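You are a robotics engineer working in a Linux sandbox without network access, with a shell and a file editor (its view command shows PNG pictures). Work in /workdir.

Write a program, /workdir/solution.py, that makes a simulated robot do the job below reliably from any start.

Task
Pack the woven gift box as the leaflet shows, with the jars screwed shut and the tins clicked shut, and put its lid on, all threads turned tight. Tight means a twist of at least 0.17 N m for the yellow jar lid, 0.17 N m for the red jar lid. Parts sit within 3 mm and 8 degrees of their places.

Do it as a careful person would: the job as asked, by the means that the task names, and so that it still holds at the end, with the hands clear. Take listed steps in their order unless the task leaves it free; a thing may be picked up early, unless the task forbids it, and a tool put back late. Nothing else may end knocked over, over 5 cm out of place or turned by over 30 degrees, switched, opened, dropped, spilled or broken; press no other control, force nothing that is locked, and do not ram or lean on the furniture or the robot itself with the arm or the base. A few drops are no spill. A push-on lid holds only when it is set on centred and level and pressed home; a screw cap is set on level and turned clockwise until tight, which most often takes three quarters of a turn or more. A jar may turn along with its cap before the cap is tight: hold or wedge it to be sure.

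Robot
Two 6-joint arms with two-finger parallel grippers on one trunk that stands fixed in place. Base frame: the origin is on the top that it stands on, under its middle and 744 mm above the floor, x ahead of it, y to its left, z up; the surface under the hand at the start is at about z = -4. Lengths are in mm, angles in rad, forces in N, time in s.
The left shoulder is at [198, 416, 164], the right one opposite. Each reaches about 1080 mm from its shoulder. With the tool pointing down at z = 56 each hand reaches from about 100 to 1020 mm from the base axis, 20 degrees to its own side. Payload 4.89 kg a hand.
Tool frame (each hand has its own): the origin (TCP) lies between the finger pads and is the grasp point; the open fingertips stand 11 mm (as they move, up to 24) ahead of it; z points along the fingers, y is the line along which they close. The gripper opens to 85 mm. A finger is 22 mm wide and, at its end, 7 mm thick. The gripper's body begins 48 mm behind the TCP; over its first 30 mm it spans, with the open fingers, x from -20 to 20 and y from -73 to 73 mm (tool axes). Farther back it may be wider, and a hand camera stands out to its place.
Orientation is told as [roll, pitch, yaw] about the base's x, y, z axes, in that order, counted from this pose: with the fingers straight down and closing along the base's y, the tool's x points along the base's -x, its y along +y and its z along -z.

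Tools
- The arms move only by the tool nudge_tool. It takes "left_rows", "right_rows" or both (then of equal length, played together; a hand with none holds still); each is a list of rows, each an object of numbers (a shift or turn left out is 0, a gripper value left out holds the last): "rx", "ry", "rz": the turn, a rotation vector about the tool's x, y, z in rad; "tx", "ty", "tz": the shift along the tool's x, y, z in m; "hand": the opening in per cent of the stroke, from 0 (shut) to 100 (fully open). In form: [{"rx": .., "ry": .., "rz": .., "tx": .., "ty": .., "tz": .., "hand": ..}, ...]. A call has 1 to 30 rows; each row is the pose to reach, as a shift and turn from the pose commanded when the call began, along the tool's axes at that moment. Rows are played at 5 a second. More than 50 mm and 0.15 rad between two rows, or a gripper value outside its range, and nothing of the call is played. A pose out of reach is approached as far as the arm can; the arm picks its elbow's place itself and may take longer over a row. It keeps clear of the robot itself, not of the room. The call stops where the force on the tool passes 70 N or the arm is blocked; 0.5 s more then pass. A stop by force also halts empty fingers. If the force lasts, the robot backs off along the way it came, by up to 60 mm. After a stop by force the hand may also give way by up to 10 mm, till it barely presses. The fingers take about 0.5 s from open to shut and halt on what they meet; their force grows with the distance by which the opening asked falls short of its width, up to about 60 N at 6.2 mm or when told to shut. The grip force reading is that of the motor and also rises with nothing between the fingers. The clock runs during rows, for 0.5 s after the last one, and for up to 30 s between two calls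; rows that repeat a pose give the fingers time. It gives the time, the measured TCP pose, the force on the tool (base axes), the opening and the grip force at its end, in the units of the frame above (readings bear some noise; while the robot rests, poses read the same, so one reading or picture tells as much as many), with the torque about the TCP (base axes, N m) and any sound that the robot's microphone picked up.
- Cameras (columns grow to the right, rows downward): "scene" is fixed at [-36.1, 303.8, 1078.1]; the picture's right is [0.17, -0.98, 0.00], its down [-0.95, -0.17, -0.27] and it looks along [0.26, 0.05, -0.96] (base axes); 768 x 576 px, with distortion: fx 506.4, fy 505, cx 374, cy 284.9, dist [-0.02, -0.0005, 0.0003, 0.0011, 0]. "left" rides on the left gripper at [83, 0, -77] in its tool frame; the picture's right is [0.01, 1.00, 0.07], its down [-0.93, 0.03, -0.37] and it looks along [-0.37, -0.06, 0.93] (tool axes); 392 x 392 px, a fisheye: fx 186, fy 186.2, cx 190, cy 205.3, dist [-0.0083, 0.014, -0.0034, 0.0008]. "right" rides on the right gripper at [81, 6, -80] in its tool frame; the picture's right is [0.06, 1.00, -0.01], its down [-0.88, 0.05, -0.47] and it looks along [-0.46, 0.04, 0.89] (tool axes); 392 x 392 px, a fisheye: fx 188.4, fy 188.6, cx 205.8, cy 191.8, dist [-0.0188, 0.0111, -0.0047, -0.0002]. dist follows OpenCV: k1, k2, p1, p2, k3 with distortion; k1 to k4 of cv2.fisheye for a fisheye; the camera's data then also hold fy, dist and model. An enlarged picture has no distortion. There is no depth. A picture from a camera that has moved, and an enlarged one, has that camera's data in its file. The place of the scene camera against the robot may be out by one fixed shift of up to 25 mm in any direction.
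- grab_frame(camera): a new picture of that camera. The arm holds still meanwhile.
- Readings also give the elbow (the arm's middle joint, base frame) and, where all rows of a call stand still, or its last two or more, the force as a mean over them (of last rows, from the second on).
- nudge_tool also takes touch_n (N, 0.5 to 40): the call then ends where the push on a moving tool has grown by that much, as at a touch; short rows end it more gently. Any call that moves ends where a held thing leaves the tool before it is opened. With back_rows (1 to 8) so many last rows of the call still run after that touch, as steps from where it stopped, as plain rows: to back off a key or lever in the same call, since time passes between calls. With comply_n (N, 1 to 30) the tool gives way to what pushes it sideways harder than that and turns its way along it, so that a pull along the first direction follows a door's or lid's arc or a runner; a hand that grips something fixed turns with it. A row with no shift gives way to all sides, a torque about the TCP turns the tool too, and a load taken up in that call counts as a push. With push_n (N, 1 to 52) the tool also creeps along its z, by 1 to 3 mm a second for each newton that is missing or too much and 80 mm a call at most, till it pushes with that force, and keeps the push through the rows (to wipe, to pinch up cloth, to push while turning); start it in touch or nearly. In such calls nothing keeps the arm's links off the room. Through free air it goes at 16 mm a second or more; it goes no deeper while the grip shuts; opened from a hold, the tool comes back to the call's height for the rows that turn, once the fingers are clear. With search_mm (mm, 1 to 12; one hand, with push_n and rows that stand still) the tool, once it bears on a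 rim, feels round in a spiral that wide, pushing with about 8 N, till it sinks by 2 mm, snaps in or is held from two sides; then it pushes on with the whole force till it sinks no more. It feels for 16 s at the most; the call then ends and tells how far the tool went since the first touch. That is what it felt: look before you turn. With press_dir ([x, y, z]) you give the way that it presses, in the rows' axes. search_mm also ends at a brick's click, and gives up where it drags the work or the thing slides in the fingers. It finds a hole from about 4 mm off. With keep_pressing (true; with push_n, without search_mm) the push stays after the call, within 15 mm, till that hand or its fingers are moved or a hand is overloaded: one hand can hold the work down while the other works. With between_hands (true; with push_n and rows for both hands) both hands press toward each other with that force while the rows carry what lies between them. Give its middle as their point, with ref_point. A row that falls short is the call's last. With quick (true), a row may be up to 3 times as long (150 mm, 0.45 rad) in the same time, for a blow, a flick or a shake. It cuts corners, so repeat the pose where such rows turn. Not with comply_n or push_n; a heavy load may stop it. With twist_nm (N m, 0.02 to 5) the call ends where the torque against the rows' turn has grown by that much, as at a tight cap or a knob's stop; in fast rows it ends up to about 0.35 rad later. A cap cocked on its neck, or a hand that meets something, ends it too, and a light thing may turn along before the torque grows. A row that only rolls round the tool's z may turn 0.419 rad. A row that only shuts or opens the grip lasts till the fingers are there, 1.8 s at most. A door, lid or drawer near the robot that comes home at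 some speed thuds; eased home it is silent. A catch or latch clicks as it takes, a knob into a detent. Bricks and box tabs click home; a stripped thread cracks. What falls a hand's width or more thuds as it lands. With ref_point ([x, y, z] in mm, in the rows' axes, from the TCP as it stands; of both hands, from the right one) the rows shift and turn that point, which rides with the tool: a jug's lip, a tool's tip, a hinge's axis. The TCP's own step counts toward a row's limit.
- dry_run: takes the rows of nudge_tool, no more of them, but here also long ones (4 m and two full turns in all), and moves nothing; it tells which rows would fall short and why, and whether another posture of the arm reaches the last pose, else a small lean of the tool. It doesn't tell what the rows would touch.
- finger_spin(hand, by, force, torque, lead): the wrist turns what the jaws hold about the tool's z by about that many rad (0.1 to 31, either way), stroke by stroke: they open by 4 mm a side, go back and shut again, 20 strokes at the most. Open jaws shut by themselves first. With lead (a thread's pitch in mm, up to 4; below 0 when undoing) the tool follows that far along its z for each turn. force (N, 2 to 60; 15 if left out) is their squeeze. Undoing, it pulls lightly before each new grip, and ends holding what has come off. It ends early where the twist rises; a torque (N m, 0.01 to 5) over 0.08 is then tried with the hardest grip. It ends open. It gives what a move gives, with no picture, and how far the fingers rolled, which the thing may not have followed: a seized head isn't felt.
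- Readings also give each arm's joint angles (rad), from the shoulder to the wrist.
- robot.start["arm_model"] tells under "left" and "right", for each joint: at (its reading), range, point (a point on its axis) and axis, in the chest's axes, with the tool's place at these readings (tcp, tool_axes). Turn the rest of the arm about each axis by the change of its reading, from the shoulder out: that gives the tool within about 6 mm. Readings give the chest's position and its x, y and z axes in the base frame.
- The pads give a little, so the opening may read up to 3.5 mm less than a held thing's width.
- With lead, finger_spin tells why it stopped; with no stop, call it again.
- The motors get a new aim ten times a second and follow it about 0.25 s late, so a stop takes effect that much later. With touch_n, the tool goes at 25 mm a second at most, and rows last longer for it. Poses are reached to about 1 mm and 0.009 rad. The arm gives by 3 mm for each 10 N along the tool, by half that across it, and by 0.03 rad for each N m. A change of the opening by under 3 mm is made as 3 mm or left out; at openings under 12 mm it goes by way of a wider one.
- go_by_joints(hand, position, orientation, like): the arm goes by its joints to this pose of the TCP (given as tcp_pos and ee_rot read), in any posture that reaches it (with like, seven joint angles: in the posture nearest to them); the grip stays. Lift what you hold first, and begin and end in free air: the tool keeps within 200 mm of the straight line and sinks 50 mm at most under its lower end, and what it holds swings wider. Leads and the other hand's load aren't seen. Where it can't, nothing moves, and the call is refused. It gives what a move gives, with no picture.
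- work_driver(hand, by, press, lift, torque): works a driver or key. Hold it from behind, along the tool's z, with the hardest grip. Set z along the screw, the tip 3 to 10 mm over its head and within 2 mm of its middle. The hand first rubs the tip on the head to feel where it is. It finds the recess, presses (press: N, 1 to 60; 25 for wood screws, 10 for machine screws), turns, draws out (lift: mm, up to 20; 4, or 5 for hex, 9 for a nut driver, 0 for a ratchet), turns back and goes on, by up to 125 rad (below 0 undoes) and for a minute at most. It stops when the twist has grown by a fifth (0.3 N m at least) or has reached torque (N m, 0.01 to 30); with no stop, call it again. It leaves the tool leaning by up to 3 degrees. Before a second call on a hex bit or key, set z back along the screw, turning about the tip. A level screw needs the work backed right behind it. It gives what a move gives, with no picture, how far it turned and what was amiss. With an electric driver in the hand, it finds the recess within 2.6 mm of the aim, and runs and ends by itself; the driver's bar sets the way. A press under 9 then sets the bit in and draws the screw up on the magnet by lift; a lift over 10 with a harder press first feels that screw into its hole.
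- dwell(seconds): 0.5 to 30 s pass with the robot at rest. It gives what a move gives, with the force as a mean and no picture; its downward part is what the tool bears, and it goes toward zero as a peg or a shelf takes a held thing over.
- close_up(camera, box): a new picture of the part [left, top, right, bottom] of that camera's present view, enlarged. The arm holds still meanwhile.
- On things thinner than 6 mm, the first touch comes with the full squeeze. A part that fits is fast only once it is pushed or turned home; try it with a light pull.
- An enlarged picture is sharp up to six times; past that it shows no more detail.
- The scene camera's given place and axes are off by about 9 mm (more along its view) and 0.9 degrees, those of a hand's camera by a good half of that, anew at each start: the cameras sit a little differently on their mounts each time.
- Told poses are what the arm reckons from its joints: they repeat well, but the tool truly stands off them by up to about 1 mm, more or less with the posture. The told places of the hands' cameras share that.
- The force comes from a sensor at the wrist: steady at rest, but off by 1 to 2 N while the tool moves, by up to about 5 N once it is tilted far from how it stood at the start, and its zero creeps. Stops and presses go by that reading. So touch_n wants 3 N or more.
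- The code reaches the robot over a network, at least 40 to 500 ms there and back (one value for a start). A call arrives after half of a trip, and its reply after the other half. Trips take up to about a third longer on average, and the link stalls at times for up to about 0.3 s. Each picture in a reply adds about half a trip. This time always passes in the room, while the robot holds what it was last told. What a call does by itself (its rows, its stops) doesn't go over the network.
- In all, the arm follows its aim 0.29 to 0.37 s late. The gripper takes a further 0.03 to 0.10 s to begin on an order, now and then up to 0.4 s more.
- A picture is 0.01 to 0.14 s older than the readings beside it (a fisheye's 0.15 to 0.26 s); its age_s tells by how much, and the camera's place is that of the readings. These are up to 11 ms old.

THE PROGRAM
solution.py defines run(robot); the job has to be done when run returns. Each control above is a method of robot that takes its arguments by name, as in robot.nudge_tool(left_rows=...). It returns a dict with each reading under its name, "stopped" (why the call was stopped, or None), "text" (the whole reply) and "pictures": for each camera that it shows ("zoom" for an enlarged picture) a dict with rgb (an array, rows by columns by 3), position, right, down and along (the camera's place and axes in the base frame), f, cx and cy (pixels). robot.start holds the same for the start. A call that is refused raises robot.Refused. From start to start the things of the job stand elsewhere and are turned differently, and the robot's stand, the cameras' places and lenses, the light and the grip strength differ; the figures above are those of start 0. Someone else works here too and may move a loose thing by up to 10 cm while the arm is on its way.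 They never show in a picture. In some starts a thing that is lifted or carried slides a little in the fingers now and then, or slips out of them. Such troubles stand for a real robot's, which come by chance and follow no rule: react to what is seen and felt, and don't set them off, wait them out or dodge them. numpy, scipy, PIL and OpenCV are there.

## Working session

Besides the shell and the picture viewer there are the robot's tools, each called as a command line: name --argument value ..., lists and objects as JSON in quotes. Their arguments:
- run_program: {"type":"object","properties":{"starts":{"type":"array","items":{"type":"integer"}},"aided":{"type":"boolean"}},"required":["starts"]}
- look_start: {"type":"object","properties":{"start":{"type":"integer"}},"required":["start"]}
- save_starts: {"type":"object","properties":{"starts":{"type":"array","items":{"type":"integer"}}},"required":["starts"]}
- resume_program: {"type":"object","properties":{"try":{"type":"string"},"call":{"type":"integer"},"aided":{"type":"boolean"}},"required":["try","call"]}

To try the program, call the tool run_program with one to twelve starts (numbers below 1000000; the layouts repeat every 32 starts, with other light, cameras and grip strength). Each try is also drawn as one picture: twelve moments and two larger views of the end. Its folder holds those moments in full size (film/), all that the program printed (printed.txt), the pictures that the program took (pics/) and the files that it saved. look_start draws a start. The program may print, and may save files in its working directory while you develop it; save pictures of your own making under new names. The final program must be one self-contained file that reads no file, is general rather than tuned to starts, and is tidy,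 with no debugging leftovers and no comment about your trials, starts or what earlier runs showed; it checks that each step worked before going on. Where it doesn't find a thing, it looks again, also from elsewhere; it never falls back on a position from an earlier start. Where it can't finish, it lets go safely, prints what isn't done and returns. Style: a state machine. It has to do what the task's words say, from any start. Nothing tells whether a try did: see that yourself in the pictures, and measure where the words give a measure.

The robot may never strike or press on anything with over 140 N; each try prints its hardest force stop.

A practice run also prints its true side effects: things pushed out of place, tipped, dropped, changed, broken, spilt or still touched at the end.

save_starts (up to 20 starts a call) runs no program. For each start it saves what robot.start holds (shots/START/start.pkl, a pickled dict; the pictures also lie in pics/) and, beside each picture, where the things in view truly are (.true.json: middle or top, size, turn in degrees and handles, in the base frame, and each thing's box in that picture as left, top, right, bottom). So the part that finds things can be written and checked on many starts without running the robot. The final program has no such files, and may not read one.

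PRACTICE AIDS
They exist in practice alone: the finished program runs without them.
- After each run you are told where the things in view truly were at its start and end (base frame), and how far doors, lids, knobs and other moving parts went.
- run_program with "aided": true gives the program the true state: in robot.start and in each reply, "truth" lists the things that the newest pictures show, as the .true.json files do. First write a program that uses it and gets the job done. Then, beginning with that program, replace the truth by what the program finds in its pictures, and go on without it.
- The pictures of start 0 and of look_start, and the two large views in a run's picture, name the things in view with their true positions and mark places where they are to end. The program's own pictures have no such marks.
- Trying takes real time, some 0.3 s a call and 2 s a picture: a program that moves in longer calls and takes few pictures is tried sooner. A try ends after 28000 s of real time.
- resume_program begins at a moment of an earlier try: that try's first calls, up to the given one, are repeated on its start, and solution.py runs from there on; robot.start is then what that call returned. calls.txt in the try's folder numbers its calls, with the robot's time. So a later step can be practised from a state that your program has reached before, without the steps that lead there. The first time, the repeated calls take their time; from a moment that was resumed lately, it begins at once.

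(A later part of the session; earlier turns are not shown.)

```bash
cd /workdir && cat dev/src/50_things.py dev/src/60_finder.py
```

```text
# ---------------------------------------------------------------- the things

class Tint(namedtuple("Tint", "hue vividness lightness")):
    """Ranges of colour, taken against the table's grey; the hue is in degrees."""

    def match(self, colours):
        hue = np.degrees(np.arctan2(colours[..., 2], colours[..., 1]))
        hue = wrap(hue - np.mean(self.hue), 360) + np.mean(self.hue)
        values = hue, norm(colours[..., 1:]), colours[..., 0]
        return np.exp(-sum(((value - np.clip(value, *limits)) / soft) ** 2
                           for value, limits, soft in zip(values, self, (8, 0.06, 0.12))))


WOOD = Tint((55, 82), (0.28, 0.8), (-0.9, 0.45))
PALE_WOOD = Tint((58, 85), (0.28, 0.7), (-0.15, 0.5))
DARK_WOOD = Tint((30, 75), (0.2, 0.6), (-0.9, -0.05))
PAPER = Tint((-180, 180), (0.0, 0.13), (0.25, 1.5))


@dataclass(frozen=True, eq=False)
class Shape:
    """A kind of thing at scale 1, with its origin in the middle of its foot."""
    half: tuple
    height: float
    period: float             # the turn after which it looks the same; 0 if it is round
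    top: tuple                # half sizes and height of the coloured patch seen from above
    edges: Edges
    mark: Edges = None        # where a second colour shows, such as a label's
    width: float = 0.0        # between the fingers
    depth: float = 0.0        # of the fingertips under its highest point
    squeeze: float = 0.0      # by which the opening asked falls short of its width
    hold_at: tuple = (0,)     # how far from its middle it may be taken, the best first

    def corners(self, margin=0.0):
        signs = np.array(list(itertools.product((-1, 1), (-1, 1), (0, 1))))
        return signs * [self.half[0] + margin, self.half[1] + margin, self.height]

    def balls(self):
        """Balls that cover it while it is carried."""
        radius = np.clip(0.45 * min(self.half), 5, 16)
        extents = np.maximum(np.r_[self.half, self.top[2] / 2] - 0.8 * radius, 0)
        axes = [np.linspace(-e, e, 1 + int(np.ceil(1.3 * e / radius))) for e in extents]
        return np.array(list(itertools.product(*axes, [radius]))) + [0, 0, self.top[2] / 2, 0]

    def turns(self):
        """The turns that leave it as it is."""
        return np.arange(0, 2 * np.pi - 0.01, self.period or np.pi / 12)

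    @property
    def margin(self):
        return min(0.3 * min(self.top[:2]) + 1, 10)

    def outline(self, margin):
        """Points that far outside the rim of the top patch, as many on each side."""
        half_x, half_y, z = self.top
        if not self.period:
            return ring(half_x + margin, z).points
        along = np.clip(0.06 * half_x / abs(margin), 1, 4) * margin
        return (sides(0, half_x + along, 0.6 * half_y, z, count=24)
                + sides(1, half_y + margin, 0.85 * half_x, z, count=24)).points


SIDE_ON = 1.8
FLOOR, RIM, LEDGE = 4.0, 50.0, 34.5
CELL = np.array([57.0, 28.4])


def divider(half, hold_at):
    edges = sides(1, 1.5, half - 4, 42, 1, count=24) + sides(0, half, 0.8, 41.5, count=6)
    return Shape((half, 1.5), 42, np.pi, (half, 1.5, 42), edges, None, 3, 16, 9, hold_at)


def cap(radius, top, below=None):
    edges = ring(radius, top - 1, slope=-0.2) + ring(radius, top - 15, slope=SIDE_ON)
    half = radius if below is None else below.half[0]
    return Shape((half, half), top, 0, (radius, radius, top), edges, None, 2 * radius, 10, 8)


BOX = Shape((94.1, 65.5), RIM, np.pi, (90, 62, 45), rectangle(83.7, 55.2, RIM, -1))
WOVEN_LID = Shape((94.6, 66), 84, np.pi, (93, 65, 62), rectangle(92.4, 64.2, 62),
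                  ring(6, 83, count=12), 25, 14, 25)
LONG_DIVIDER, SHORT_DIVIDER = divider(83, (0, 14, -14)), divider(54.5, (24, 35, 16))
DIVIDERS = (LONG_DIVIDER, SHORT_DIVIDER)
HOLDER = Shape((46, 46), 19, np.pi / 2, (48, 48, 22), rectangle(45, 45, 19))
JAR = Shape((22, 22), 72, 0, (20, 20, 58),
            ring(21, 55.5) + ring(22, 46, slope=SIDE_ON) + ring(22, 10, slope=SIDE_ON),
            ring(22, 43.7, slope=1.95) + ring(22, 12, slope=1.95), 34.6, 10.5, 4)
TIN = Shape((21, 21), 72, 0, (15, 15, 64),
            ring(17.9, 72, 1) + ring(17.1, 72, -1) + ring(21, 62.5, 1, -0.9, 24)
            + ring(21.1, 56.5, slope=SIDE_ON) + ring(21.1, 3, slope=SIDE_ON),
            ring(21, 52.7, slope=1.95) + ring(21, 6, slope=1.95), 37, 10.5, 4)
JAR_LID, TIN_LID = cap(20.5, 15), cap(21, 15)
SHUT_JAR, SHUT_TIN = cap(20.5, 75, JAR), cap(21, 75, TIN)
CARTON = Shape((20, 20), 75, np.pi / 2, (20, 20, 75),
               rectangle(20, 20, 75) + rectangle(20, 20, 0, slope=SIDE_ON), None, 40, 12, 1.2)

SHEET = Pose(np.array([-101.2, -21.7, 6.0]), turn([np.pi / 3, 0, 0]))
LEAFLET = Shape((49, 17), 75, 2 * np.pi, (49, 34, 43.5),
                rectangle(49.2, 34.3, 0, -1).placed(SHEET @ Pose.upright([101.2, 43.3, 0]), 1)
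                + rectangle(210, 149, 0, 1).placed(SHEET @ Pose.upright([0, 149, 0]), 1),
                (sides(0, 178, 30, 0) + sides(0, 25, 30, 0)).placed(SHEET @ Pose.upright([0, 45, 0]), 1))
DRAWN_CELLS = {       # where the picture of the filled box shows the top of what is in each cell
    (-1, -1): (29, 136, 0), (0, -1): (46, 139.5, 0), (1, -1): (63.5, 124.5, 0),
    (-1, 1): (37, 148, 0), (0, 1): (54.5, 152, 0), (1, 1): (72, 137, 0)}
INKS = {"yellow": Tint((60, 95), (0.25, 1.0), (-0.6, 0.0)),
        "red": Tint((5, 45), (0.18, 1.0), (-0.8, -0.1)),
        "green": Tint((125, 185), (0.12, 1.0), (-0.8, -0.1)),
        "blue": Tint((-145, -95), (0.15, 1.0), (-0.8, -0.1)),
        "purple": Tint((-75, -25), (0.2, 1.0), (-1.4, -0.3)),
        "white": Tint((-180, 180), (0.0, 0.12), (-0.4, 0.1))}


@dataclass(eq=False)
class Thing:
    name: str
    shape: Shape
    tint: Tint
    mark_tint: Tint = None
    pose: Pose = None
    scale: float = 1.0
    host: object = None       # what it goes into or onto
    seat: Pose = None         # its place there, at scale 1
    packed: bool = False
    refuted: list = field(default_factory=list)      # places where a close look did not find it
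    failed: list = field(default_factory=list)       # grasps that did not work out

    def points(self, local):
        return self.pose.to_base(np.asarray(local) * self.scale)

    @property
    def summit(self):
        return self.points(self.shape.height * UP)

    @property
    def width(self):
        return self.shape.width * self.scale

    @property
    def place(self):
        """The pose in which it is to end."""
        return self.host.pose @ Pose(self.seat.pos * self.scale, self.seat.rot)

    @property
    def merged(self):
        """Whether it is a lid that has become part of its vessel."""
        return self.packed and self.host.shape is not BOX

    def misplacement(self):
        """How far it is from its place: sideways, upward and in yaw."""
        miss = self.pose.pos - self.place.pos
        yaw = self.shape.period and wrap(self.pose.bearing - self.place.bearing, self.shape.period)
        return norm(miss[:2]), miss[2], abs(yaw)

    @property
    def near_place(self):
        return bool(self.host and self.pose and self.host.pose) and self.misplacement()[0] < 12

    def block(self, half_x, half_y, height):
        return Block.standing(self.pose.pos, self.pose.bearing, self.scale * half_x, self.scale * half_y,
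                              self.pose.pos[2] + self.scale * height, not self.shape.period)

    @property
    def blocks(self):
        if self.shape is BOX:
            return [self.block(*BOX.half, LEDGE), self.block(88, 59.5, RIM)]
        if self.shape is WOVEN_LID:
            return [self.block(*WOVEN_LID.half, 62), self.block(13, 13, WOVEN_LID.height)]
        if self.shape is LEAFLET:
            stand = Pose(self.points(SHEET.to_base([0, 149, -100])), self.pose.rot @ SHEET.rot)
            return [Block(stand, self.scale * np.array([212, 152, 102]))]
        return [self.block(*self.shape.half, self.shape.height)]


def all_things():
    return {thing.name: thing for thing in (
        Thing("woven lid", WOVEN_LID, WOOD, DARK_WOOD),
        Thing("box", BOX, WOOD),
        Thing("leaflet", LEAFLET, WOOD, PAPER),
        Thing("yellow jar", JAR, Tint((60, 78), (0.64, 1.5), (-0.35, 0.15)),
              Tint((62, 90), (0.45, 1.5), (-0.8, 0.1))),
        Thing("red jar", JAR, Tint((60, 78), (0.36, 0.58), (-0.08, 0.3)),
              Tint((5, 45), (0.3, 1.3), (-1.2, -0.1))),
        Thing("green tin", TIN, Tint((60, 80), (0.27, 0.55), (-0.4, 0.15)),
              Tint((125, 185), (0.15, 0.7), (-1.2, -0.1))),
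        Thing("blue tin", TIN, Tint((45, 68), (0.27, 0.55), (-0.5, 0.1)),
              Tint((-135, -100), (0.16, 0.9), (-1.2, -0.1))),
        Thing("yellow lid", JAR_LID, Tint((68, 88), (0.58, 1.8), (-0.3, 0.4))),
        Thing("red lid", JAR_LID, Tint((8, 47), (0.48, 1.2), (-0.6, 0.1))),
        Thing("green lid", TIN_LID, Tint((142, 175), (0.24, 0.7), (-0.65, 0.1))),
        Thing("blue lid", TIN_LID, Tint((-130, -106), (0.34, 0.9), (-0.55, 0.2))),
        Thing("purple carton", CARTON, Tint((-66, -34), (0.26, 0.6), (-0.45, 0.15))),
        Thing("white carton", CARTON, PAPER),
        Thing("divider holder", HOLDER, DARK_WOOD),
        Thing("long divider", LONG_DIVIDER, PALE_WOOD),
        Thing("first short divider", SHORT_DIVIDER, PALE_WOOD),
        Thing("second short divider", SHORT_DIVIDER, PALE_WOOD))}


# ---------------------------------------------------------------- finding things in pictures

WORK_AREA = np.array([[-110.0, -450.0], [700.0, 980.0]])


def colours(pictures, points, facing=None):
    """For each picture the shades at these points, masked where it does not show them well."""
    found = []
    for picture in pictures:
        pixels, sight = picture.project(points), unit(picture.pose.pos - points)
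        shown = picture.shows(pixels) & (sight[..., 2] > 0.5)
        if facing is not None:
            shown &= (sight * facing).sum(-1) > 0
        found.append(np.ma.array(picture.pick(picture.shades, pixels) - picture.cast,
                                 mask=np.repeat(~shown[..., None], 3, -1)))
    return np.ma.stack(found)


def grid(area, step, z):
    xs, ys = (np.arange(low, high, step) for low, high in np.transpose(area))
    return np.stack(np.meshgrid(xs, ys, [z], indexing="ij"), -1)[:, :, 0]


class Ground:
    """The shades all over the table, by which each picture's colour cast is taken out."""

    STEP = 8.0

    def __init__(self, pictures, z):
        self.points = grid(WORK_AREA, self.STEP, z)
        seen = colours(pictures, self.points)
        casts = np.zeros((len(pictures), 1, 1, 3))
        for _ in range(4):
            self.shades = np.ma.median(seen - casts, 0)
            casts = np.ma.median(seen - self.shades, (1, 2), keepdims=True).filled(0)
        ahead = norm(self.points[..., :2] - [280, 150]) < 280
        samples = self.shades[ahead].compressed().reshape(-1, 3)
        grey = np.median(samples, 0)
        for _ in range(8):
            grey = np.average(samples, 0, np.exp(-norm((samples - grey) / [0.3, 0.05, 0.05]) ** 2))
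        self.shades -= grey
        for picture in pictures:
            self.balance(picture)

    @cached_property
    def bare(self):
        """Where nothing but the table's grey was seen."""
        return norm(self.shades.filled(9) / [0.5, 0.12, 0.12]) < 1

    def balance(self, picture):
        change = (colours([picture], self.points)[0] - self.shades)[self.bare]
        picture.cast = picture.cast + np.ma.median(change, 0).filled(0)
        return picture


def likeness(pictures, thing):
    """How well the colours at the thing's pose suit it, from 0 to 1."""
    shape = thing.shape
    inside = thing.points(shape.outline(-shape.margin))
    seen = colours(pictures, inside).compressed().reshape(-1, 3)
    score = thing.tint.match(seen).sum() / (len(seen) + 1)
    if shape.mark is not None:
        mark = shape.mark.placed(thing.pose, thing.scale)
        seen = colours(pictures, mark.points, mark.facing).compressed().reshape(-1, 3)
        score *= min(1.0, 3 * (thing.mark_tint.match(seen).sum() + 0.5) / (len(seen) + 3))
    return score


def patches(pictures, thing, area, step, foot):
    """Poses at which a patch of the thing's colour and outline stands out, the clearest first."""
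    shape, half = thing.shape, np.array(thing.shape.top[:2])
    points = grid(area, step, foot + shape.top[2] * thing.scale)
    seen = colours(pictures, points)
    shown = ~seen.mask[..., 0]
    share = ((thing.tint.match(seen.data) * shown).sum(0) / (shown.sum(0) + 0.3)).astype(np.float32)
    margin = shape.margin
    yaws = np.arange(0, min(shape.period, np.pi) or 1e-9, 1.5 * margin / half.max())
    reach = int((norm(half) + 4 * margin) * thing.scale / step) + 2
    scores = []
    for yaw in yaws:
        kernel = np.zeros((2 * reach + 1,) * 2, np.float32)
        for side, weight in ((-margin, 1.0), (1.5 * margin, -0.7)):
            cells = np.rint(shape.outline(side) @ turn(UP * yaw).T * thing.scale / step).astype(int)
            np.add.at(kernel, (cells[:, 0] + reach, cells[:, 1] + reach), weight / len(cells))
        scores.append(cv2.filter2D(share, -1, kernel, borderType=cv2.BORDER_CONSTANT))
    best, yaw = np.max(scores, 0), yaws[np.argmax(scores, 0)] - np.pi
    peaks = (best == ndimage.maximum_filter(best, int((half.min() + 20) / step))) & (best > 0.2)
    order = np.argsort(-best[peaks])
    return [(score, Pose.upright(at_height(point, foot), yaw))
            for score, point, yaw in zip(best[peaks][order], points[peaks][order], yaw[peaks][order])]


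def sightings(pictures, thing, others, area, step, foot, unsure=0.0):
    """Places where the thing may stand, clear of the others, with their scores; the best first."""
    found = []
    size = norm(thing.shape.edges.points[:, :2]).max()
    free = freedoms((step, step, 2), (0, 0, 0.1 * bool(thing.shape.period)), unsure)
    for score, pose in patches(pictures, thing, area, step, foot):
        middle = np.r_[pose.pos + 12 * UP, 0.6 * min(thing.shape.half)]
        if any(other.blocks[0].gaps(middle) < 0 for other in others):
            continue
        near = sorted((p for p in pictures if p.shows(p.project(pose.pos[None] + 30 * UP))[0]),
                      key=lambda p: norm(p.pose.pos - pose.pos))[:6] or pictures
        reaches = np.geomspace(step + (0.02 + unsure) * size, 0.6 * step, 4)
        fit = fit_edges(near, thing.shape.edges, pose, thing.scale, free, reaches, 0.15 + 0.15 * step)
        guess = replace(thing, pose=fit.pose, scale=fit.scale)
        found.append((np.sqrt(score * likeness(near, guess)) * fit.support, guess))
        if len(found) == 8:
            break
    return sorted(found, key=lambda item: -item[0])
```

```bash
cd /workdir && cat dev/src/70_bench.py dev/src/80_grasps.py
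```

```text
# ---------------------------------------------------------------- keeping track of the table

SURVEY = {       # x, y, z, yaw and lean of the tool; together the pictures cover the work area
    "right": [(450, -250, 280, 0.0, 0), (370, -300, 280, -1.6, 0.2), (230, -130, 260, 3.1, 0),
              (420, -80, 260, 1.6, 0.2), (380, 260, 260, 1.5, 0), (170, 190, 260, 2.4, 0.15),
              (110, 170, 260, 1.7, 0.1), (330, 40, 260, 3.1, -0.25)],
    "left": [(20, 790, 280, -2.4, 0.1), (180, 800, 280, 3.0, 0.2), (400, 760, 280, 1.5, 0),
             (430, 520, 300, 0.3, 0), (410, 560, 260, 3.0, 0.2), (400, 330, 260, 2.0, 0),
             (440, 300, 260, 0.2, -0.1), (420, 60, 260, -1.2, 0.2), (200, 130, 260, -2.8, 0),
             (330, 60, 260, 0, 0.2)]}
SWEEP = [(-2.5, 0, 0), (-1.9, 0.3, 20), (-1.25, 0, 40), (-0.6, -0.3, 30), (0, 0, 0),
         (0.6, 0.3, 0), (1.25, 0, 40), (1.9, -0.3, 30), (2.5, 0, 0)]       # yaw, lean and rise
UNSEEN_ROOM = [Block.standing([0, 0], 0, 3000, 3000, 90), Block.standing([1600, 0], 0, 1000, 3000, 900)]
LEAST_SCORE, LEAST_SUPPORT = 0.11, 0.42


class Bench:
    """What is known of the things on the table, and the ways of looking at them."""

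    def __init__(self, rig):
        self.rig = rig
        self.cameras = {arm: Camera(rig, arm) for arm in rig.arms}
        self.things = all_things()
        self.box, self.leaflet = self.things["box"], self.things["leaflet"]
        self.holder = self.things["divider holder"]
        self.dividers = [thing for thing in self.things.values() if thing.shape in DIVIDERS]
        self.table = -4.0
        self.ground = None
        self.held = None
        self.measured_by = None       # the arm that last measured the box
        self.overview = {}
        self.calibrated = []
        rig.obstacles = self.obstacles

    def standing(self, ignore=()):
        return [thing for thing in self.things.values()
                if thing.pose and thing is not self.held and thing not in ignore and not thing.merged]

    def contents(self):
        return [thing for thing in self.standing() if thing.near_place]

    def obstacles(self, ignore):
        if not self.leaflet.pose:
            return UNSEEN_ROOM
        sheet = self.leaflet.pose
        wall = Block.standing(self.leaflet.points([0, 170, 0]) + 500 * sheet.rot[:, 1], sheet.bearing,
                              3000, 500, 900)
        return ([Block.standing([0, 0], 0, 3000, 3000, self.table), wall]
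                + [block for thing in self.standing(ignore) for block in thing.blocks])

    def note(self, thing, pose):
        """Takes down a new pose; what is in the box moves with it."""
        if thing is self.box and thing.pose:
            for content in self.contents():
                content.pose = pose @ thing.pose.inverse() @ content.pose
        thing.pose = pose

    def go(self, arm, goal, **how):
        """Travels low with a load or over a short way, else high over whatever else stands about."""
        far = self.held is None and norm((goal.pos - arm.aim.pos)[:2]) > 300
        self.rig.travel(arm, goal, CRUISE if far else 0.0, **how)

    def park(self, arm):
        parks = [park for park in self.rig.parks(arm) if abs(park.pos[1]) > 450]
        self.rig.travel(arm, parks[0], CRUISE)

    def view(self, arm, subject, place, yaw, **how):
        self.go(arm, self.cameras[arm].viewpoint(subject, place, yaw), rest=3, **how)

    def photo(self, arm, thing, margin=14.0):
        return self.cameras[arm].zoom(thing.points(thing.shape.corners(margin)), thing is self.held)

    # -- finding

    def survey(self, rise=0.0):
        """Pictures of the whole work area, from both hands."""
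        for arm in reversed(self.rig.arms):
            camera, pictures = self.cameras[arm], []
            for x, y, z, yaw, lean in SURVEY[arm.side]:
                try:
                    self.rig.travel(arm, Pose.down([x, y, z + rise], yaw + rise / 60, lean), CRUISE, rest=3)
                except Slipped:
                    raise
                except Setback:
                    continue
                pictures.append(camera.frame())
            self.overview[arm] = pictures
            if arm not in self.calibrated:
                calibrate(camera, pictures)
        pictures = sum(self.overview.values(), [])
        self.ground = Ground(pictures, self.table)
        return pictures

    def look_round(self, arm, centre, height, radius, count, field=None):
        """Pictures from all round a spot, enlarged to this half width if one is given."""
        pictures, camera, yaw = [], self.cameras[arm], arm.pose.yaw
        for angle in yaw + np.arange(count) * 2 * np.pi / count:
            self.view(arm, centre, at_height(centre, height) + radius * heading(angle), yaw)
            if field:
                picture = camera.zoom(at_height(centre, self.table + 40) + ring(field, 0).points)
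            else:
                picture = camera.frame()
            pictures.append(self.ground.balance(picture))
        return pictures

    def candidates(self, pictures, thing, area):
        """Where these pictures may show the thing, with scores; the best first."""
        if thing in self.dividers:
            others = self.standing([thing, self.holder])
            found = sum((sightings(pictures, thing, others, area, 1.0, self.table + foot)
                         for foot in (0, 4.5)), [])
        else:
            inside = self.contents() if thing is self.box else [self.box] + self.dividers
            others = self.standing([thing] + (inside if thing is self.box or thing.shape.half[0] < 30 else []))
            unsure = 0.05 if thing is self.leaflet or not self.calibrated else 0.0
            found = sightings(pictures, thing, others, area, 4.0, self.table, unsure)
        found = [(score * 0.5 ** sum(norm((guess.pose.pos - spot)[:2]) < 10 for spot in thing.refuted), guess)
                 for score, guess in found]
        return sorted((item for item in found if item[0] > LEAST_SCORE), key=lambda item: -item[0])

    def find(self, pictures, thing, area=WORK_AREA):
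        found = self.candidates(pictures, thing, area)
        if thing is self.holder:
            found.sort(key=lambda item: norm(item[1].pose.pos - self.box.pose.pos) / 1500 - item[0])
        if found:
            self.note(thing, found[0][1].pose)
            thing.scale = found[0][1].scale
        return bool(found)

    def find_dividers(self, arm, centre):
        """Looks closely round a spot for the dividers that are not yet in the box."""
        pictures = self.look_round(arm, centre, self.table + 290, 45, 3, field=170)
        area = centre[:2] + np.array([[-190], [190]])
        loose = [thing for thing in self.dividers if not thing.packed and thing is not self.held]
        for thing in loose:
            thing.pose = None
        for thing in loose:
            self.find(pictures, thing, area)

    def search(self, arm, thing, attempt):
        """Looks for a thing round where it was last seen; on later attempts all over the table."""
        last = (thing.pose or self.holder.pose).pos
        if attempt > 1:
            pictures = self.survey(20.0 * (attempt % 3))
            if thing not in self.dividers:
                return self.find(pictures, thing)
            self.find(pictures, self.holder)
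            last = self.holder.pose.pos
        if thing in self.dividers:
            self.find_dividers(arm, last + 50 * min(attempt, 2) * heading(2.4 * attempt))
            return bool(thing.pose)
        pictures = self.look_round(arm, last, self.table + 280 + 50 * attempt, 80 + 30 * attempt, 5)
        return self.find(pictures, thing, last[:2] + (240 + 100 * attempt) * np.array([[-1], [1]]))

    # -- measuring

    def sweep(self, arm):
        """Calibrates a camera by turning it over the box; the first time also sizes the box."""
        def poses(spot):
            facing = arm.mirror * arm.polar(Pose.down(spot, 0))[0]
            wanted = [Pose.down(spot + rise * UP, facing + yaw, lean) for yaw, lean, rise in SWEEP]
            return [pose for pose, gap in zip(wanted, self.rig.own_gaps(arm, wanted)) if gap > 20]

        camera, box, frames, zooms = self.cameras[arm], self.box, [], []
        shifts = sorted(lattice(np.array([100, 0, 0]), np.array([0, 100, 0]), 50), key=norm)
        for pose in max((poses(box.pose.pos + shift + 155 * UP) for shift in shifts), key=len):
            self.go(arm, pose, rest=3)
            frames.append(camera.frame())
            zooms.append(self.photo(arm, box, 25))
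        calibrate(camera, self.overview[arm] + frames + zooms)
        fit = fit_edges(zooms, BOX.edges, box.pose, box.scale,
                        freedoms((2, 2, 2), (0, 0, 0.02), 0 if self.calibrated else 0.02),
                        (2.5, 1.5, 0.8, 0.6), screens=self.screens(box))
        if fit.weakest < LEAST_SUPPORT:
            raise Missing(box)
        self.note(box, fit.pose)
        if not self.calibrated:
            self.table = fit.pose.pos[2]
            for thing in self.things.values():
                if thing is not self.leaflet:
                    thing.scale, thing.pose = fit.scale, thing.pose and thing.pose.at_height(self.table)
        self.calibrated.append(arm)

    def screens(self, thing):
        """The blocks that may hide parts of a thing."""
        through = [thing, self.leaflet] + ([self.box] + self.dividers if thing in self.dividers else [])
        return [block for other in self.standing(through) if norm(other.pose.pos - thing.pose.pos) < 220
                for block in other.blocks]

    def measure(self, pictures, thing, doubt=10.0):
        """Takes a thing's pose from close pictures; it has to be within doubt of the last one."""
        shape, screens = thing.shape, self.screens(thing)
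        spins = np.arange(-4, 5) / shape.half[0] if shape.period else [0.0]
        shifts = lattice(doubt * thing.pose.rot[:, 0], doubt * thing.pose.rot[:, 1], 0.6)
        pose = search_edges(pictures, shape.edges, thing.pose, thing.scale, shifts,
                            [spin * UP for spin in spins], 0.5, screens)
        fit = fit_edges(pictures, shape.edges, pose, thing.scale,
                        freedoms((2, 2, 0.3 * (len(pictures) > 1)), (0, 0, 0.03 * bool(shape.period))),
                        (1.0, 0.7, 0.6), screens=screens)
        if min(fit.support, fit.weakest + 0.1) < LEAST_SUPPORT:
            raise Missing(thing)
        on_table = abs(fit.pose.pos[2] - self.table) < 2.5 and thing is not self.box and not thing.near_place
        self.note(thing, fit.pose.at_height(self.table) if on_table and thing not in self.dividers else fit.pose)
        thing.refuted.clear()

    def inspect(self, arm, things, yaw, height, beyond=0.0):
        """Measures things from two sides, with the camera this high and this far past them."""
        subject = np.mean([thing.summit for thing in things], 0)
        pictures = {thing: [] for thing in things}
        for side in (-1, 1):
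            place = at_height(subject, height) + beyond * heading(yaw)
            self.view(arm, subject, place + 38 * side * heading(yaw + np.pi / 2), yaw)
            for thing in things:
                pictures[thing].append(self.photo(arm, thing))
        for thing in things:
            self.measure(pictures[thing], thing)
        if self.box in things:
            self.measured_by = arm

    # -- the leaflet

    def read_leaflet(self, arm):
        """The colour that the leaflet's picture of the filled box shows in each cell."""
        leaflet, camera = self.leaflet, self.cameras[arm]
        spots = np.array(list(DRAWN_CELLS.values()), float)

        def on_sheet(points):
            return leaflet.points(SHEET.to_base(points))

        self.view(arm, on_sheet(spots.mean(0)), on_sheet([40, 250, 250]), leaflet.pose.bearing + np.pi / 2)
        fit = fit_edges([camera.frame()], LEAFLET.edges, leaflet.pose, leaflet.scale,
                        freedoms((5, 5, 2), (0, 0, 0.02)), (10, 5, 3), 0.8)
        if fit.support < LEAST_SUPPORT:
            raise Missing(leaflet)
        leaflet.pose = fit.pose
        picture = camera.zoom(on_sheet(spots.mean(0) + ring(55, 0).points))

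        def shades(points):
            return picture.pick(picture.shades, picture.project(on_sheet(points)))

        paper = np.median(shades(spots.mean(0) + ring(42, 0).points), 0)
        shifts = lattice(np.array([5, 0, 0]), np.array([0, 5, 0]), 1.0)
        dots = shifts[:, None, None] + spots[:, None] + ring(2.5, 0, count=10).points
        suits = np.stack([tint.match(shades(dots) - paper).mean(-1) for tint in INKS.values()], -1)
        suit = max(suits, key=lambda table: table[linear_sum_assignment(-table)].sum())
        cells, inks = linear_sum_assignment(-suit)
        if np.sort(suit[cells, inks])[1] < 0.4:
            raise Setback("the leaflet could not be read")
        return {list(INKS)[ink]: list(DRAWN_CELLS)[cell] for cell, ink in zip(cells, inks)}


# ---------------------------------------------------------------- choosing how to take and set down

RELEASE_GAP = 4.5
LEANS = (0.0, 0.2, -0.2, 0.4, -0.4, 0.6, -0.6)


class Grasp(namedtuple("Grasp", "arm yaw lean along depth gap")):
    """A way to take a thing: the tool's yaw against it, and how much wider the fingers open."""

    def tool(self, thing, pose=None):
        """The tool's pose that holds the thing where it is, or in the given pose."""
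        middle = thing.shape.height * thing.scale - self.depth / 2
        reach = min(self.depth / 2, (middle - 3 - 11 * abs(np.sin(self.lean))) / np.cos(self.lean))
        local = Pose.down(middle * UP + self.along * heading(self.yaw), self.yaw, self.lean)
        return (pose or thing.pose) @ local.ahead(reach - tip_ahead(thing.width))

    def before(self, thing, pose=None):
        """The pose from which the fingers go down round the thing."""
        return self.tool(thing, pose).ahead(-self.depth - 25)


def grasps(bench, arm, thing, leans=(0.0,)):
    """The ways in which this arm can take the thing, with their costs; the easiest first."""
    rig, shape = bench.rig, thing.shape
    yaws = shape.turns() + (np.pi / 2 if shape is WOVEN_LID else 0)
    ignore = [thing] + ([bench.box] + bench.dividers if thing.near_place and shape in DIVIDERS else [])
    found = []
    for gap, gap_cost in ((18, 0.0), (10, 0.25), (5, 0.7)):
        options = [Grasp(arm, yaw, lean, along, depth, gap) for yaw in yaws for lean in leans
                   for along in shape.hold_at for depth in (shape.depth, 0.75 * shape.depth, 6.0)]
        how = dict(opening=thing.width + gap, ignore=ignore)
        costs = (rig.strain(arm, [grasp.tool(thing) for grasp in options], least=-1, **how)
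                 + 0.5 * rig.strain(arm, [grasp.before(thing) for grasp in options], **how)
                 + 0.5 * rig.strain(arm, [grasp.tool(thing).shifted(100 * UP) for grasp in options], **how))
        outward = np.clip(norm(thing.pose.pos - bench.box.pose.pos) / 300, 0, 1) * unit(
            thing.pose.pos - bench.box.pose.pos)
        for cost, grasp in zip(costs, options):
            cost += (gap_cost + 1.5 * abs(grasp.lean) + 0.1 * shape.hold_at.index(grasp.along)
                     + 3 * (1 - grasp.depth / shape.depth)
                     + sum(0.3 + (abs(wrap(old.yaw - grasp.yaw)) < 0.6) for old in thing.failed if old.arm is arm)
                     + 0.05 * outward @ heading(thing.pose.bearing + grasp.yaw))
            if np.isfinite(cost):
                found.append((cost, grasp))
    found.sort(key=lambda item: item[0])
    return ((cost, grasp) for cost, grasp in found[:80]
            if rig.can_make_way(arm, [grasp.tool(thing), grasp.tool(thing).shifted(100 * UP)]))


def easiest_turn(bench, grasp, thing, place):
    """Of the poses that put the thing at this place, the easiest for the hand, and its cost."""
    rig, arm = bench.rig, grasp.arm
    options = [place.turned(angle) for angle in thing.shape.turns()]
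    tools = [grasp.tool(thing, pose) for pose in options]
    ignore = [thing, thing.host] + (bench.dividers if thing.shape in DIVIDERS else [])
    how = dict(opening=thing.width + RELEASE_GAP, load=NO_LOAD, ignore=ignore)
    costs = (rig.strain(arm, tools, least=-5, **how)
             + 0.5 * rig.strain(arm, [tool.shifted(90 * UP) for tool in tools], **how)
             + [0.02 * abs(arm.polar(tool)[3] - arm.polar(arm.pose)[3]) for tool in tools])
    return costs.min(), options[costs.argmin()]


def free_spots(bench, thing):
    """Spots of bare table among the job's things with room for this one; nearest the box first."""
    ground, radius = bench.ground, norm(thing.shape.half) * thing.scale
    room = ndimage.distance_transform_edt(ndimage.median_filter(ground.bare, 3)) * ground.STEP
    spots = ground.points[::3, ::3][room[::3, ::3] > radius + 15] * [1, 1, 0] + bench.table * UP
    balls = np.c_[spots + 10 * UP, np.full(len(spots), radius + 35)]
    clear = np.all([block.gaps(balls) > 0 for block in bench.obstacles([thing])[1:]], 0)
    return sorted(spots[clear], key=lambda spot: norm(spot - bench.box.pose.pos))[:120]


def direct_grasp(bench, thing, at_work=None):
    """The easiest upright grasp that also sets the thing in its place, and its cost."""
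    best = (np.inf, None)
    for arm in bench.rig.arms:
        for cost, grasp in itertools.islice(grasps(bench, arm, thing), 1):
            cost += easiest_turn(bench, grasp, thing, thing.place)[0]
            cost += 1.0 * (arm not in bench.calibrated) + (2.0 if thing.near_place else 0.2) * (arm is not at_work)
            if cost < best[0]:
                best = (cost, grasp)
    return best


def resting_place(bench, grasp, thing):
    """A pose on the table that this grasp can put the thing in, from where it can be packed."""
    for spot in free_spots(bench, thing):
        cost, pose = easiest_turn(bench, grasp, thing, Pose.upright(spot, thing.pose.bearing))
        if cost > 1.5:
            continue
        upright = grasp._replace(arm=bench.calibrated[0], lean=0.0)
        if easiest_turn(bench, upright, thing, pose)[0] < 0.9:
            return pose
    raise Setback(f"there is no free spot for the {thing.name}")


def choose_grasp(bench, thing, at_work):
    """How to take the thing, and whether it first has to be brought within easier reach."""
    grasp = direct_grasp(bench, thing, at_work)[1]
    if grasp:
        return grasp, False
    options = [option for arm in bench.rig.arms
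               for option in itertools.islice(grasps(bench, arm, thing, LEANS), 1)]
    if not options:
        raise Setback(f"neither hand can take the {thing.name} where it stands")
    return min(options, key=lambda option: option[0])[1], True
```

```bash
cd /workdir && cat dev/src/85_hold.py dev/src/90_packer.py
```

```text
# ---------------------------------------------------------------- working with a held thing

SEATED = 2.5                  # a thing that touches down within this of its height is home
DIP = 4.2                     # by which a divider's first corner goes ahead of its middle
CAP_SINKS = 4.0               # a centred cap goes at least this far over its neck before it touches
TIGHT, TIGHT_ENOUGH = 0.26, 0.2       # twists in N m


class Hold:
    """A thing in a hand, how it sits there, and what the hand can do with it."""

    def __init__(self, bench, grasp, thing):
        self.bench, self.rig, self.grasp, self.arm, self.thing = bench, bench.rig, grasp, grasp.arm, thing
        self.origin = thing.pose
        planned = grasp.tool(thing).inverse() @ thing.pose
        self.first_grip = Pose(self.arm.pose.to_local(thing.pose.pos) * [1, 0, 1], planned.rot)
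        self.set_grip(self.first_grip)
        self.shifts = []
        self.misses = 0
        bench.held = thing

    @property
    def pose(self):
        return self.arm.pose @ self.grip

    @property
    def firm(self):
        """Whether the opening is that of the thing."""
        return max(self.thing.width - 4, 1.0) < self.arm.opening < self.thing.width + 1.8

    def tool_for(self, pose):
        return pose @ self.grip.inverse()

    def height_over(self, pose):
        return self.pose.pos[2] - pose.pos[2]

    def seen_shift(self):
        """How far along the fingers' two free ways the thing is seen to sit off its first place."""
        thing, tool = self.thing, self.arm.pose
        thing.pose = tool @ self.first_grip
        pictures = [self.bench.photo(self.arm, thing, 10)]
        across = 0.0 if thing.shape is JAR else 1.0
        shifts = lattice(6 * across * tool.rot[:, 0], 10 * tool.rot[:, 2], 0.6) + 3 * tool.rot[:, 2]
        pose = search_edges(pictures, thing.shape.edges, thing.pose, thing.scale, shifts, [0 * UP], 0.5)
        fit = fit_edges(pictures, thing.shape.edges, pose, thing.scale, freedoms((across, 1, 2), axes=tool.rot))
        if fit.support < LEAST_SUPPORT:
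            raise Askew(f"the {thing.name} does not sit right in the fingers")
        return (fit.pose.pos - thing.pose.pos) @ tool.rot * [1, 0, 1]

    def check_grip(self):
        """Sees whether the thing is still held, and whether it has slid."""
        if not self.firm:
            raise Slipped(f"the fingers have closed to {self.arm.opening:.1f} mm")
        if self.thing.shape not in DIVIDERS:
            self.shifts.append(self.seen_shift())
            slide = self.shifts[-1] - self.shifts[0]
            self.set_grip(self.first_grip.shifted(slide * (np.abs(slide) > 1.0)))

    def set_grip(self, grip):
        self.grip = grip
        self.arm.load = placed_balls(self.thing.shape.balls() * self.thing.scale, *grip)

    def raise_to(self, z):
        """Lifts the thing's foot to this height, gently at first."""
        start = self.arm.aim
        rise = z - (start @ self.grip).pos[2]
        if rise > 0:
            self.rig.move(self.arm, start.shifted(rise * UP), step=15)

    def hover(self, target, z):
        """Brings the thing over its target, with its foot at this height, and sees how it sits."""
        self.bench.go(self.arm, self.tool_for(target.at_height(z)), rest=3,
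                      then=[self.tool_for(target)])
        self.check_grip()

    def lower(self, target, force=4.0, step=3.0):
        """Goes down until the thing touches; returns how far over the target that is."""
        self.rig.move(self.arm, self.tool_for(target).at_height(self.arm.aim.pos[2]))
        if not self.rig.feel(self.arm, self.tool_for(target.shifted(-7 * UP)), force, step):
            raise Setback(f"there is nothing under the {self.thing.name}")
        return self.height_over(target)

    def press(self, *forces):
        """Pushes the thing down with these forces in turn, and eases off."""
        self.rig.bear(self.arm, self.arm.pose, forces + (forces[-1] / 2, 2, 2))

    def slot_in(self, target):
        """Dips one corner of a divider into the box, leads it to the wall, and levels it.

        The other corner first touches the rim, which tells how deep the divider sits in the fingers.
        """
        rig, arm, axes = self.rig, self.arm, self.tool_for(target).rot
        tilt = DIP / (self.thing.shape.half[0] * self.thing.scale)
        leeway = 1.5 * self.misses

        def pose(along, up, angle):
            place = target.pos + along * axes[:, 0] + (up + (RIM - FLOOR) * self.thing.scale) * UP
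            return self.tool_for(Pose(place, turn(-angle * axes[:, 1]) @ target.rot))

        rig.move(arm, pose(-4 - leeway, 16, tilt))
        if not rig.feel(arm, pose(-4 - leeway, -DIP - 7, tilt), 3, 1.5):
            raise Setback("the divider did not touch the box's rim")
        self.set_grip(self.grip.shifted((arm.pose.pos[2] - pose(0, -DIP, tilt).pos[2]) * UP))
        rig.move(arm, pose(-4 - leeway, 0, tilt), step=2)
        rig.move(arm, pose(1.2 + leeway, 0, tilt), step=2)
        if rig.feel(arm, pose(0.4 + leeway, -7, 0), 4, 1.5):
            raise Setback("the divider's end met the box")
        return self.lower(target.shifted((0.4 + leeway) * axes[:, 0]), 6)

    def set_on_neck(self, target):
        """Sets a cap over its neck; where it lands on the rim, tries a little to each side."""
        on_rim = self.thing.host.summit[2] - target.pos[2]
        for shift in [np.zeros(3)] + [1.3 * heading(angle) for angle in np.arange(5) * 0.8 * np.pi]:
            if self.lower(target.shifted(shift), step=1.5) < on_rim - CAP_SINKS:
                return
            self.rig.move(self.arm, self.arm.aim.shifted(3 * UP))
        raise Setback(f"the {self.thing.name} does not go over its neck")

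    def click(self):
        """Presses a push-on lid harder and harder until it snaps."""
        rig, line = self.rig, self.arm.pose
        for force in (15, 26, 36, 45, 52, 52):
            rig.bear(self.arm, line, [force])
            if rig.heard("snap", "click") and force > 20:
                break
        rig.bear(self.arm, line, (force / 2, 2, 2))
        if not rig.heard("snap", "click"):
            raise Setback(f"the {self.thing.name} did not click")

    def wrist_room(self, tool, way):
        """How far the hand can turn from this pose: 1 counter-clockwise, -1 clockwise."""
        angles = np.arange(0, 6.3, 0.1)
        poses = [tool.turned(way * angle) for angle in angles]
        free = self.rig.gaps(self.arm, poses, load=NO_LOAD, ignore=self.bench.contents() + [self.bench.box]) > 8
        return angles[max(np.argmin(free) - 1, 0)]

    def regrip(self):
        """Lets go of a cap, turns the wrist back and takes hold again."""
        rig, arm, width = self.rig, self.arm, self.thing.width
        start = arm.aim
        angles = self.wrist_room(start, 1) * eased(self.wrist_room(start, 1) / 0.14)
        rig.grip(arm, width + RELEASE_GAP)
        rig.move(arm, start.shifted(18 * UP), step=8)
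        rig.arrive(arm, [start.shifted(18 * UP).turned(angle) for angle in angles], opening=width + 9)
        if rig.feel(arm, start.turned(angles[-1]), 6):
            raise Slipped("the fingers met something round the cap")
        rig.grip(arm, width - self.thing.shape.squeeze)
        if not self.firm:
            raise Slipped("the fingers missed the cap")

    def twist(self, forces, limit, angle, pace):
        """Turns a cap clockwise while bearing on it, until the twist reaches limit.

        Returns the greatest twist that was felt, and what is left of the angle.
        """
        rig, arm, felt = self.rig, self.arm, 0.0
        while angle > 0.1:
            if self.wrist_room(arm.aim, -1) < 0.8:
                self.regrip()
            line, room = arm.pose, min(self.wrist_room(arm.aim, -1), angle)
            if room < 0.1:
                raise Setback("the wrist has no room to turn the cap")
            rig.bear(arm, line, forces)
            for part in np.array_split(np.full(int(room / pace) + 1, room / (int(room / pace) + 1)),
                                       int(room / pace) // 26 + 1):
                rows = [arm.aim @ Pose.upright([0, 0, 0], turned) for turned in np.cumsum(part)]
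                stopped = rig.follow(arm, rows, rest=2, push_n=forces[-1], twist_nm=limit)
                if stopped and "torque" in stopped:
                    return limit, angle
                if stopped:
                    raise Setback(f"the turn was stopped ({stopped})")
                felt, angle, line = max(felt, arm.torque[2]), angle - part.sum(), line.turned(-part.sum())
            rig.bear(arm, line, (forces[-1] / 2, 2, 2))
        return felt, 0.0

    def screw(self):
        """Runs a cap down, then wedges the jar against the box's floor and turns the cap tight."""
        left = self.twist((16, 16), 0.09, 9.0, 0.14)[1]
        for _ in range(2):
            felt, left = self.twist((18, 36, 52, 52), TIGHT, left + 1.6, 0.06)
            if felt >= TIGHT_ENOUGH:
                return
        raise Setback(f"the {self.thing.host.name} turns along at {felt:.2f} N m")

    def let_go(self):
        """Opens only a little, so that the thing stays put, and draws the fingers off it."""
        self.thing.pose = self.pose
        self.bench.held, self.arm.load = None, NO_LOAD
        self.rig.grip(self.arm, max(self.arm.opening, self.thing.width, 9) + RELEASE_GAP)
        self.rig.move(self.arm, self.arm.aim.ahead(-self.grasp.depth - 25), step=8)


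def take(bench, grasp, thing):
    """Looks at a thing from above and from the side, and closes the fingers on it."""
    rig, arm = bench.rig, grasp.arm
    distance = 140 + 0.8 * thing.shape.half[0]
    bench.view(arm, thing.summit, at_height(thing.summit, max(thing.summit[2] + distance, bench.table + 215)),
               grasp.tool(thing).yaw, opening=thing.width + grasp.gap)
    pictures = [bench.photo(arm, thing)]
    bench.measure(pictures, thing)
    bench.go(arm, grasp.before(thing), rest=3, then=[grasp.tool(thing)])
    bench.measure(pictures + [bench.photo(arm, thing)], thing, doubt=4)
    rig.move(arm, grasp.tool(thing).ahead(-grasp.depth - 6), step=10)
    if rig.feel(arm, grasp.tool(thing), 6, 4):
        raise Setback(f"the fingers met something at the {thing.name}")
    rig.grip(arm, max(thing.width - thing.shape.squeeze, 0))
    return Hold(bench, grasp, thing)


# ---------------------------------------------------------------- the job

def plan_steps(things, cells):
    """Gives each part its place, and lists the parts in the leaflet's order."""
    steps = []

    def add(name, host, position, yaw=0.0):
        things[name].host, things[name].seat = things[host], Pose.upright(position, yaw)
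        steps.append(things[name])

    add("long divider", "box", FLOOR * UP)
    add("first short divider", "box", [-CELL[0] / 2, 0, FLOOR], np.pi / 2)
    add("second short divider", "box", [CELL[0] / 2, 0, FLOOR], np.pi / 2)
    vessels = {"yellow": "yellow jar", "red": "red jar", "green": "green tin", "blue": "blue tin"}
    for colour, name in vessels.items():
        add(name, "box", at_height(CELL * cells[colour], FLOOR))
    for colour, name in vessels.items():
        add(colour + " lid", name, (SHUT_JAR.height - JAR_LID.height) * UP)
    for colour in ("purple", "white"):
        add(colour + " carton", "box", at_height(CELL * cells[colour], FLOOR))
    add("woven lid", "box", LEDGE * UP)
    return steps


class State(Enum):
    SURVEY = auto()
    CHOOSE = auto()
    SEARCH = auto()
    CALIBRATE = auto()
    READ_LEAFLET = auto()
    GRASP = auto()
    CARRY = auto()
    SET_DOWN = auto()
    SLOT_IN = auto()
    SCREW = auto()
    CLICK = auto()
    PUT_ASIDE = auto()
    CHECK = auto()
    RECOVER = auto()
    FINISH = auto()
    END = auto()


CENTRED, CENTRED_ENOUGH, ALIGNED = 1.7, 2.5, np.radians(4)
MOST_SETBACKS = 14            # for each thing


class Packer:
    """The state machine. Each state is a method of its name that returns the next state."""

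    def __init__(self, robot):
        self.rig = Rig(robot)
        self.bench = Bench(self.rig)
        self.arm = self.rig.arms[0]
        self.steps = []
        self.thing = self.grasp_plan = self.hold = self.target = self.sought = self.setback = None
        self.aside = self.reviewed = False
        self.unchecked = []
        self.setbacks, self.searches, self.corrections = Counter(), Counter(), Counter()

    def run(self):
        state = State.SURVEY
        while state is not State.END:
            try:
                state = getattr(self, state.name.lower())()
            except Setback as setback:
                print(f"{state.name}: {setback}")
                self.setback = setback
                self.setbacks[self.thing] += 1
                state = State.RECOVER if self.setbacks[self.thing] <= MOST_SETBACKS else State.FINISH

    def survey(self):
        bench = self.bench
        for arm in self.rig.arms:
            self.rig.unfold(arm)
        pictures = bench.survey(20.0 * (self.setbacks[None] % 3))
        for thing in bench.things.values():
            if thing not in bench.dividers:
                bench.find(pictures, thing)
        return State.CHOOSE

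    def choose(self):
        """Decides from what is known what has to be done next."""
        bench = self.bench
        if not bench.ground:
            return State.SURVEY
        for thing in (bench.box, bench.leaflet):
            if not thing.pose:
                return self.seek(thing)
        if not bench.calibrated:
            self.arm = min(self.rig.arms, key=lambda arm: abs(arm.polar(Pose.down(bench.box.pose.pos, 0))[1] - 500))
            return State.CALIBRATE
        if not self.steps:
            return State.READ_LEAFLET
        if self.hold:
            return State.PUT_ASIDE if self.aside else State.CARRY
        if self.unchecked:
            return State.CHECK
        self.thing = next((thing for thing in self.steps if not thing.packed), None)
        if not self.thing:
            return State.FINISH
        if not self.thing.pose:
            return self.seek(self.thing)
        if self.thing.shape is WOVEN_LID and not self.reviewed:
            self.reviewed = True
            self.unchecked = [thing for thing in bench.contents() if thing not in bench.dividers]
            return State.CHECK
        self.grasp_plan, self.aside = choose_grasp(bench, self.thing, self.arm)
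        self.arm = self.grasp_plan.arm
        return State.GRASP if self.aside or self.arm in bench.calibrated else State.CALIBRATE

    def seek(self, thing):
        self.sought = thing
        return State.SEARCH

    def search(self):
        thing = self.sought
        self.searches[thing] += 1
        if not self.bench.search(self.arm, thing, self.searches[thing] - 1):
            raise Missing(thing)
        if thing.host and not thing.near_place:
            thing.packed = False
            self.unchecked = [other for other in self.unchecked if other is not thing]
            self.aside = True
        return State.CHOOSE

    def calibrate(self):
        self.bench.sweep(self.arm)
        return State.CHOOSE

    def read_leaflet(self):
        """The box is packed as the leaflet shows it to someone who faces both."""
        box, leaflet = self.bench.box, self.bench.leaflet
        self.arm = sorted(self.rig.arms, key=lambda arm: norm(arm.base - leaflet.pose.pos))[self.setbacks[None] % 2]
        cells = self.bench.read_leaflet(self.arm)
        if box.pose.rot[:, 0] @ leaflet.pose.rot[:, 0] < 0:
            box.pose = box.pose.turned(np.pi)
        self.steps = plan_steps(self.bench.things, cells)
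        self.arm = self.bench.calibrated[0]
        return State.CHOOSE

    def grasp(self):
        thing = self.thing
        thing.failed.append(self.grasp_plan)
        self.hold = take(self.bench, self.grasp_plan, thing)
        self.hold.check_grip()
        thing.failed.clear()
        self.searches.clear()
        if thing.host is self.bench.box and thing.near_place and self.bench.measured_by is self.arm:
            if thing not in self.bench.dividers and abs(thing.misplacement()[1]) < SEATED:
                turns = [thing.place.turned(angle) for angle in thing.shape.turns()]
                self.target = min(turns, key=lambda pose: abs(wrap(pose.bearing - thing.pose.bearing)))
                self.hold.raise_to(self.target.pos[2] + 3)
                return State.SET_DOWN
        return State.CHOOSE

    def clearance(self):
        """The height at which a thing's foot passes over the box and what is in it."""
        return max(thing.summit[2] for thing in self.bench.contents() + [self.bench.box]) + 16

    def carry(self):
        bench, hold, thing = self.bench, self.hold, self.thing
        hold.raise_to(self.clearance())
        tool = hold.tool_for(easiest_turn(bench, hold.grasp, thing, thing.place)[1])
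        if thing.shape is JAR_LID:
            tool = tool.turned(hold.wrist_room(tool, 1))
        lens = hold.grip.pos[2] - bench.cameras[self.arm].mount.pos[2]
        height = max(self.clearance() + lens + 10, thing.host.summit[2] + 110 + thing.host.shape.half[0])
        bench.inspect(self.arm, [thing.host], tool.yaw, height, 60.0 * (thing.shape is WOVEN_LID))
        spin = (tool @ hold.grip).bearing - thing.place.bearing
        self.target = thing.place.turned(spin - (thing.shape.period and wrap(spin, thing.shape.period)))
        hold.hover(self.target, self.clearance())
        return {JAR_LID: State.SCREW, TIN_LID: State.CLICK, LONG_DIVIDER: State.SLOT_IN,
                SHORT_DIVIDER: State.SLOT_IN}.get(thing.shape, State.SET_DOWN)

    def settle(self, height, entry):
        """Presses home what has entered its seat, and lets go of it."""
        if height < entry:
            self.hold.press(12)
        if SEATED < self.hold.height_over(self.target) < entry:
            self.hold.press(15, 30)
        if self.hold.height_over(self.target) > SEATED:
            raise Setback(f"the {self.thing.name} stopped {height:.0f} mm short of its place")
        return self.release(self.thing)

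    def slot_in(self):
        return self.settle(self.hold.slot_in(self.target), 18)

    def set_down(self):
        height = self.hold.lower(self.target)
        if self.thing.shape is WOVEN_LID:
            return self.settle(height, 11)
        if height > 15:
            raise Setback(f"the {self.thing.name} stopped {height:.0f} mm short of its place")
        return self.release(self.thing)

    def screw(self):
        self.hold.set_on_neck(self.target)
        self.hold.screw()
        return self.shut(SHUT_JAR)

    def click(self):
        self.rig.sounds.clear()
        self.hold.set_on_neck(self.target)
        self.hold.click()
        return self.shut(SHUT_TIN)

    def shut(self, shape):
        """From now on a lid and its vessel are one thing."""
        lid, vessel = self.thing, self.thing.host
        vessel.pose = vessel.pose._replace(pos=at_height(self.hold.pose.pos, vessel.pose.pos[2]))
        vessel.shape, vessel.tint, lid.packed = shape, lid.tint, True
        return self.release(vessel)

    def release(self, thing):
        self.unchecked = [thing]
        self.reviewed &= thing.shape is WOVEN_LID
        self.let_go()
        return State.CHECK

    def let_go(self):
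        hold, self.hold = self.hold, None
        if hold:
            hold.let_go()

    def put_aside(self):
        """Sets the held thing on the table, to be taken anew; a divider goes back where it stood."""
        hold, thing = self.hold, self.thing
        hold.raise_to(self.clearance())
        target = hold.origin if thing.shape in DIVIDERS else resting_place(self.bench, hold.grasp, thing)
        hold.hover(target, target.pos[2] + 30)
        if hold.lower(target) > 14:
            raise Setback(f"the {thing.name} met something over the table")
        self.let_go()
        return State.CHOOSE

    def check(self):
        """Looks whether what was set down stands in its place."""
        bench, things = self.bench, self.unchecked
        covered = things[0].shape is WOVEN_LID
        bench.inspect(self.arm, things if covered else [bench.box] + things, self.arm.pose.yaw,
                      bench.table + (320 if covered else 260))
        for thing in things:
            sideways, upward, yaw = thing.misplacement()
            limit = CENTRED if self.corrections[thing] < 2 and thing.shape.half[0] < 30 else CENTRED_ENOUGH
            thing.packed = sideways < limit + 3 * covered and abs(upward) < SEATED and yaw < ALIGNED
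            self.corrections[thing] += not thing.packed
        self.unchecked = []
        return State.CHOOSE if max(self.corrections.values()) < 8 else State.FINISH

    def recover(self):
        """Gets the hand out of trouble after a setback."""
        rig, arm, hold, setback = self.rig, self.arm, self.hold, self.setback
        if hold and (isinstance(setback, Slipped) or not hold.firm):
            self.let_go()
            self.thing.pose = hold.origin._replace(pos=at_height(self.thing.pose.pos, hold.origin.pos[2]))
        elif hold:
            hold.misses += not isinstance(setback, Missing)
            self.aside |= hold.misses > 2 or isinstance(setback, Askew)
            hold.raise_to(self.clearance())
        elif arm.pose.pos[2] < self.bench.table + 125:
            rig.move(arm, arm.aim.ahead(-40), step=10)
        if isinstance(setback, Missing):
            if setback.thing.pose:
                setback.thing.refuted.append(setback.thing.pose.pos)
            return self.seek(setback.thing)
        return State.CHOOSE

    def finish(self):
        """Lets go of whatever is still held, takes the hands clear and tells what is not done."""
        actions = [self.put_aside, self.set_down_here] + [partial(self.bench.park, arm) for arm in (
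            self.arm, self.rig.other(self.arm))]
        for action in actions[0 if self.hold else 2:]:
            try:
                action()
            except Setback as setback:
                print(f"FINISH: {setback}")
        left = [thing.name for thing in self.steps if not thing.packed] if self.steps else ["everything"]
        print("Not done: " + ", ".join(left) + "." if left else "The box is packed and its lid is on.")
        return State.END

    def set_down_here(self):
        if self.hold:
            self.rig.feel(self.arm, self.hold.tool_for(self.hold.pose.at_height(self.bench.table - 3)), 4)
            self.let_go()


def run(robot):
    Packer(robot).run()
```

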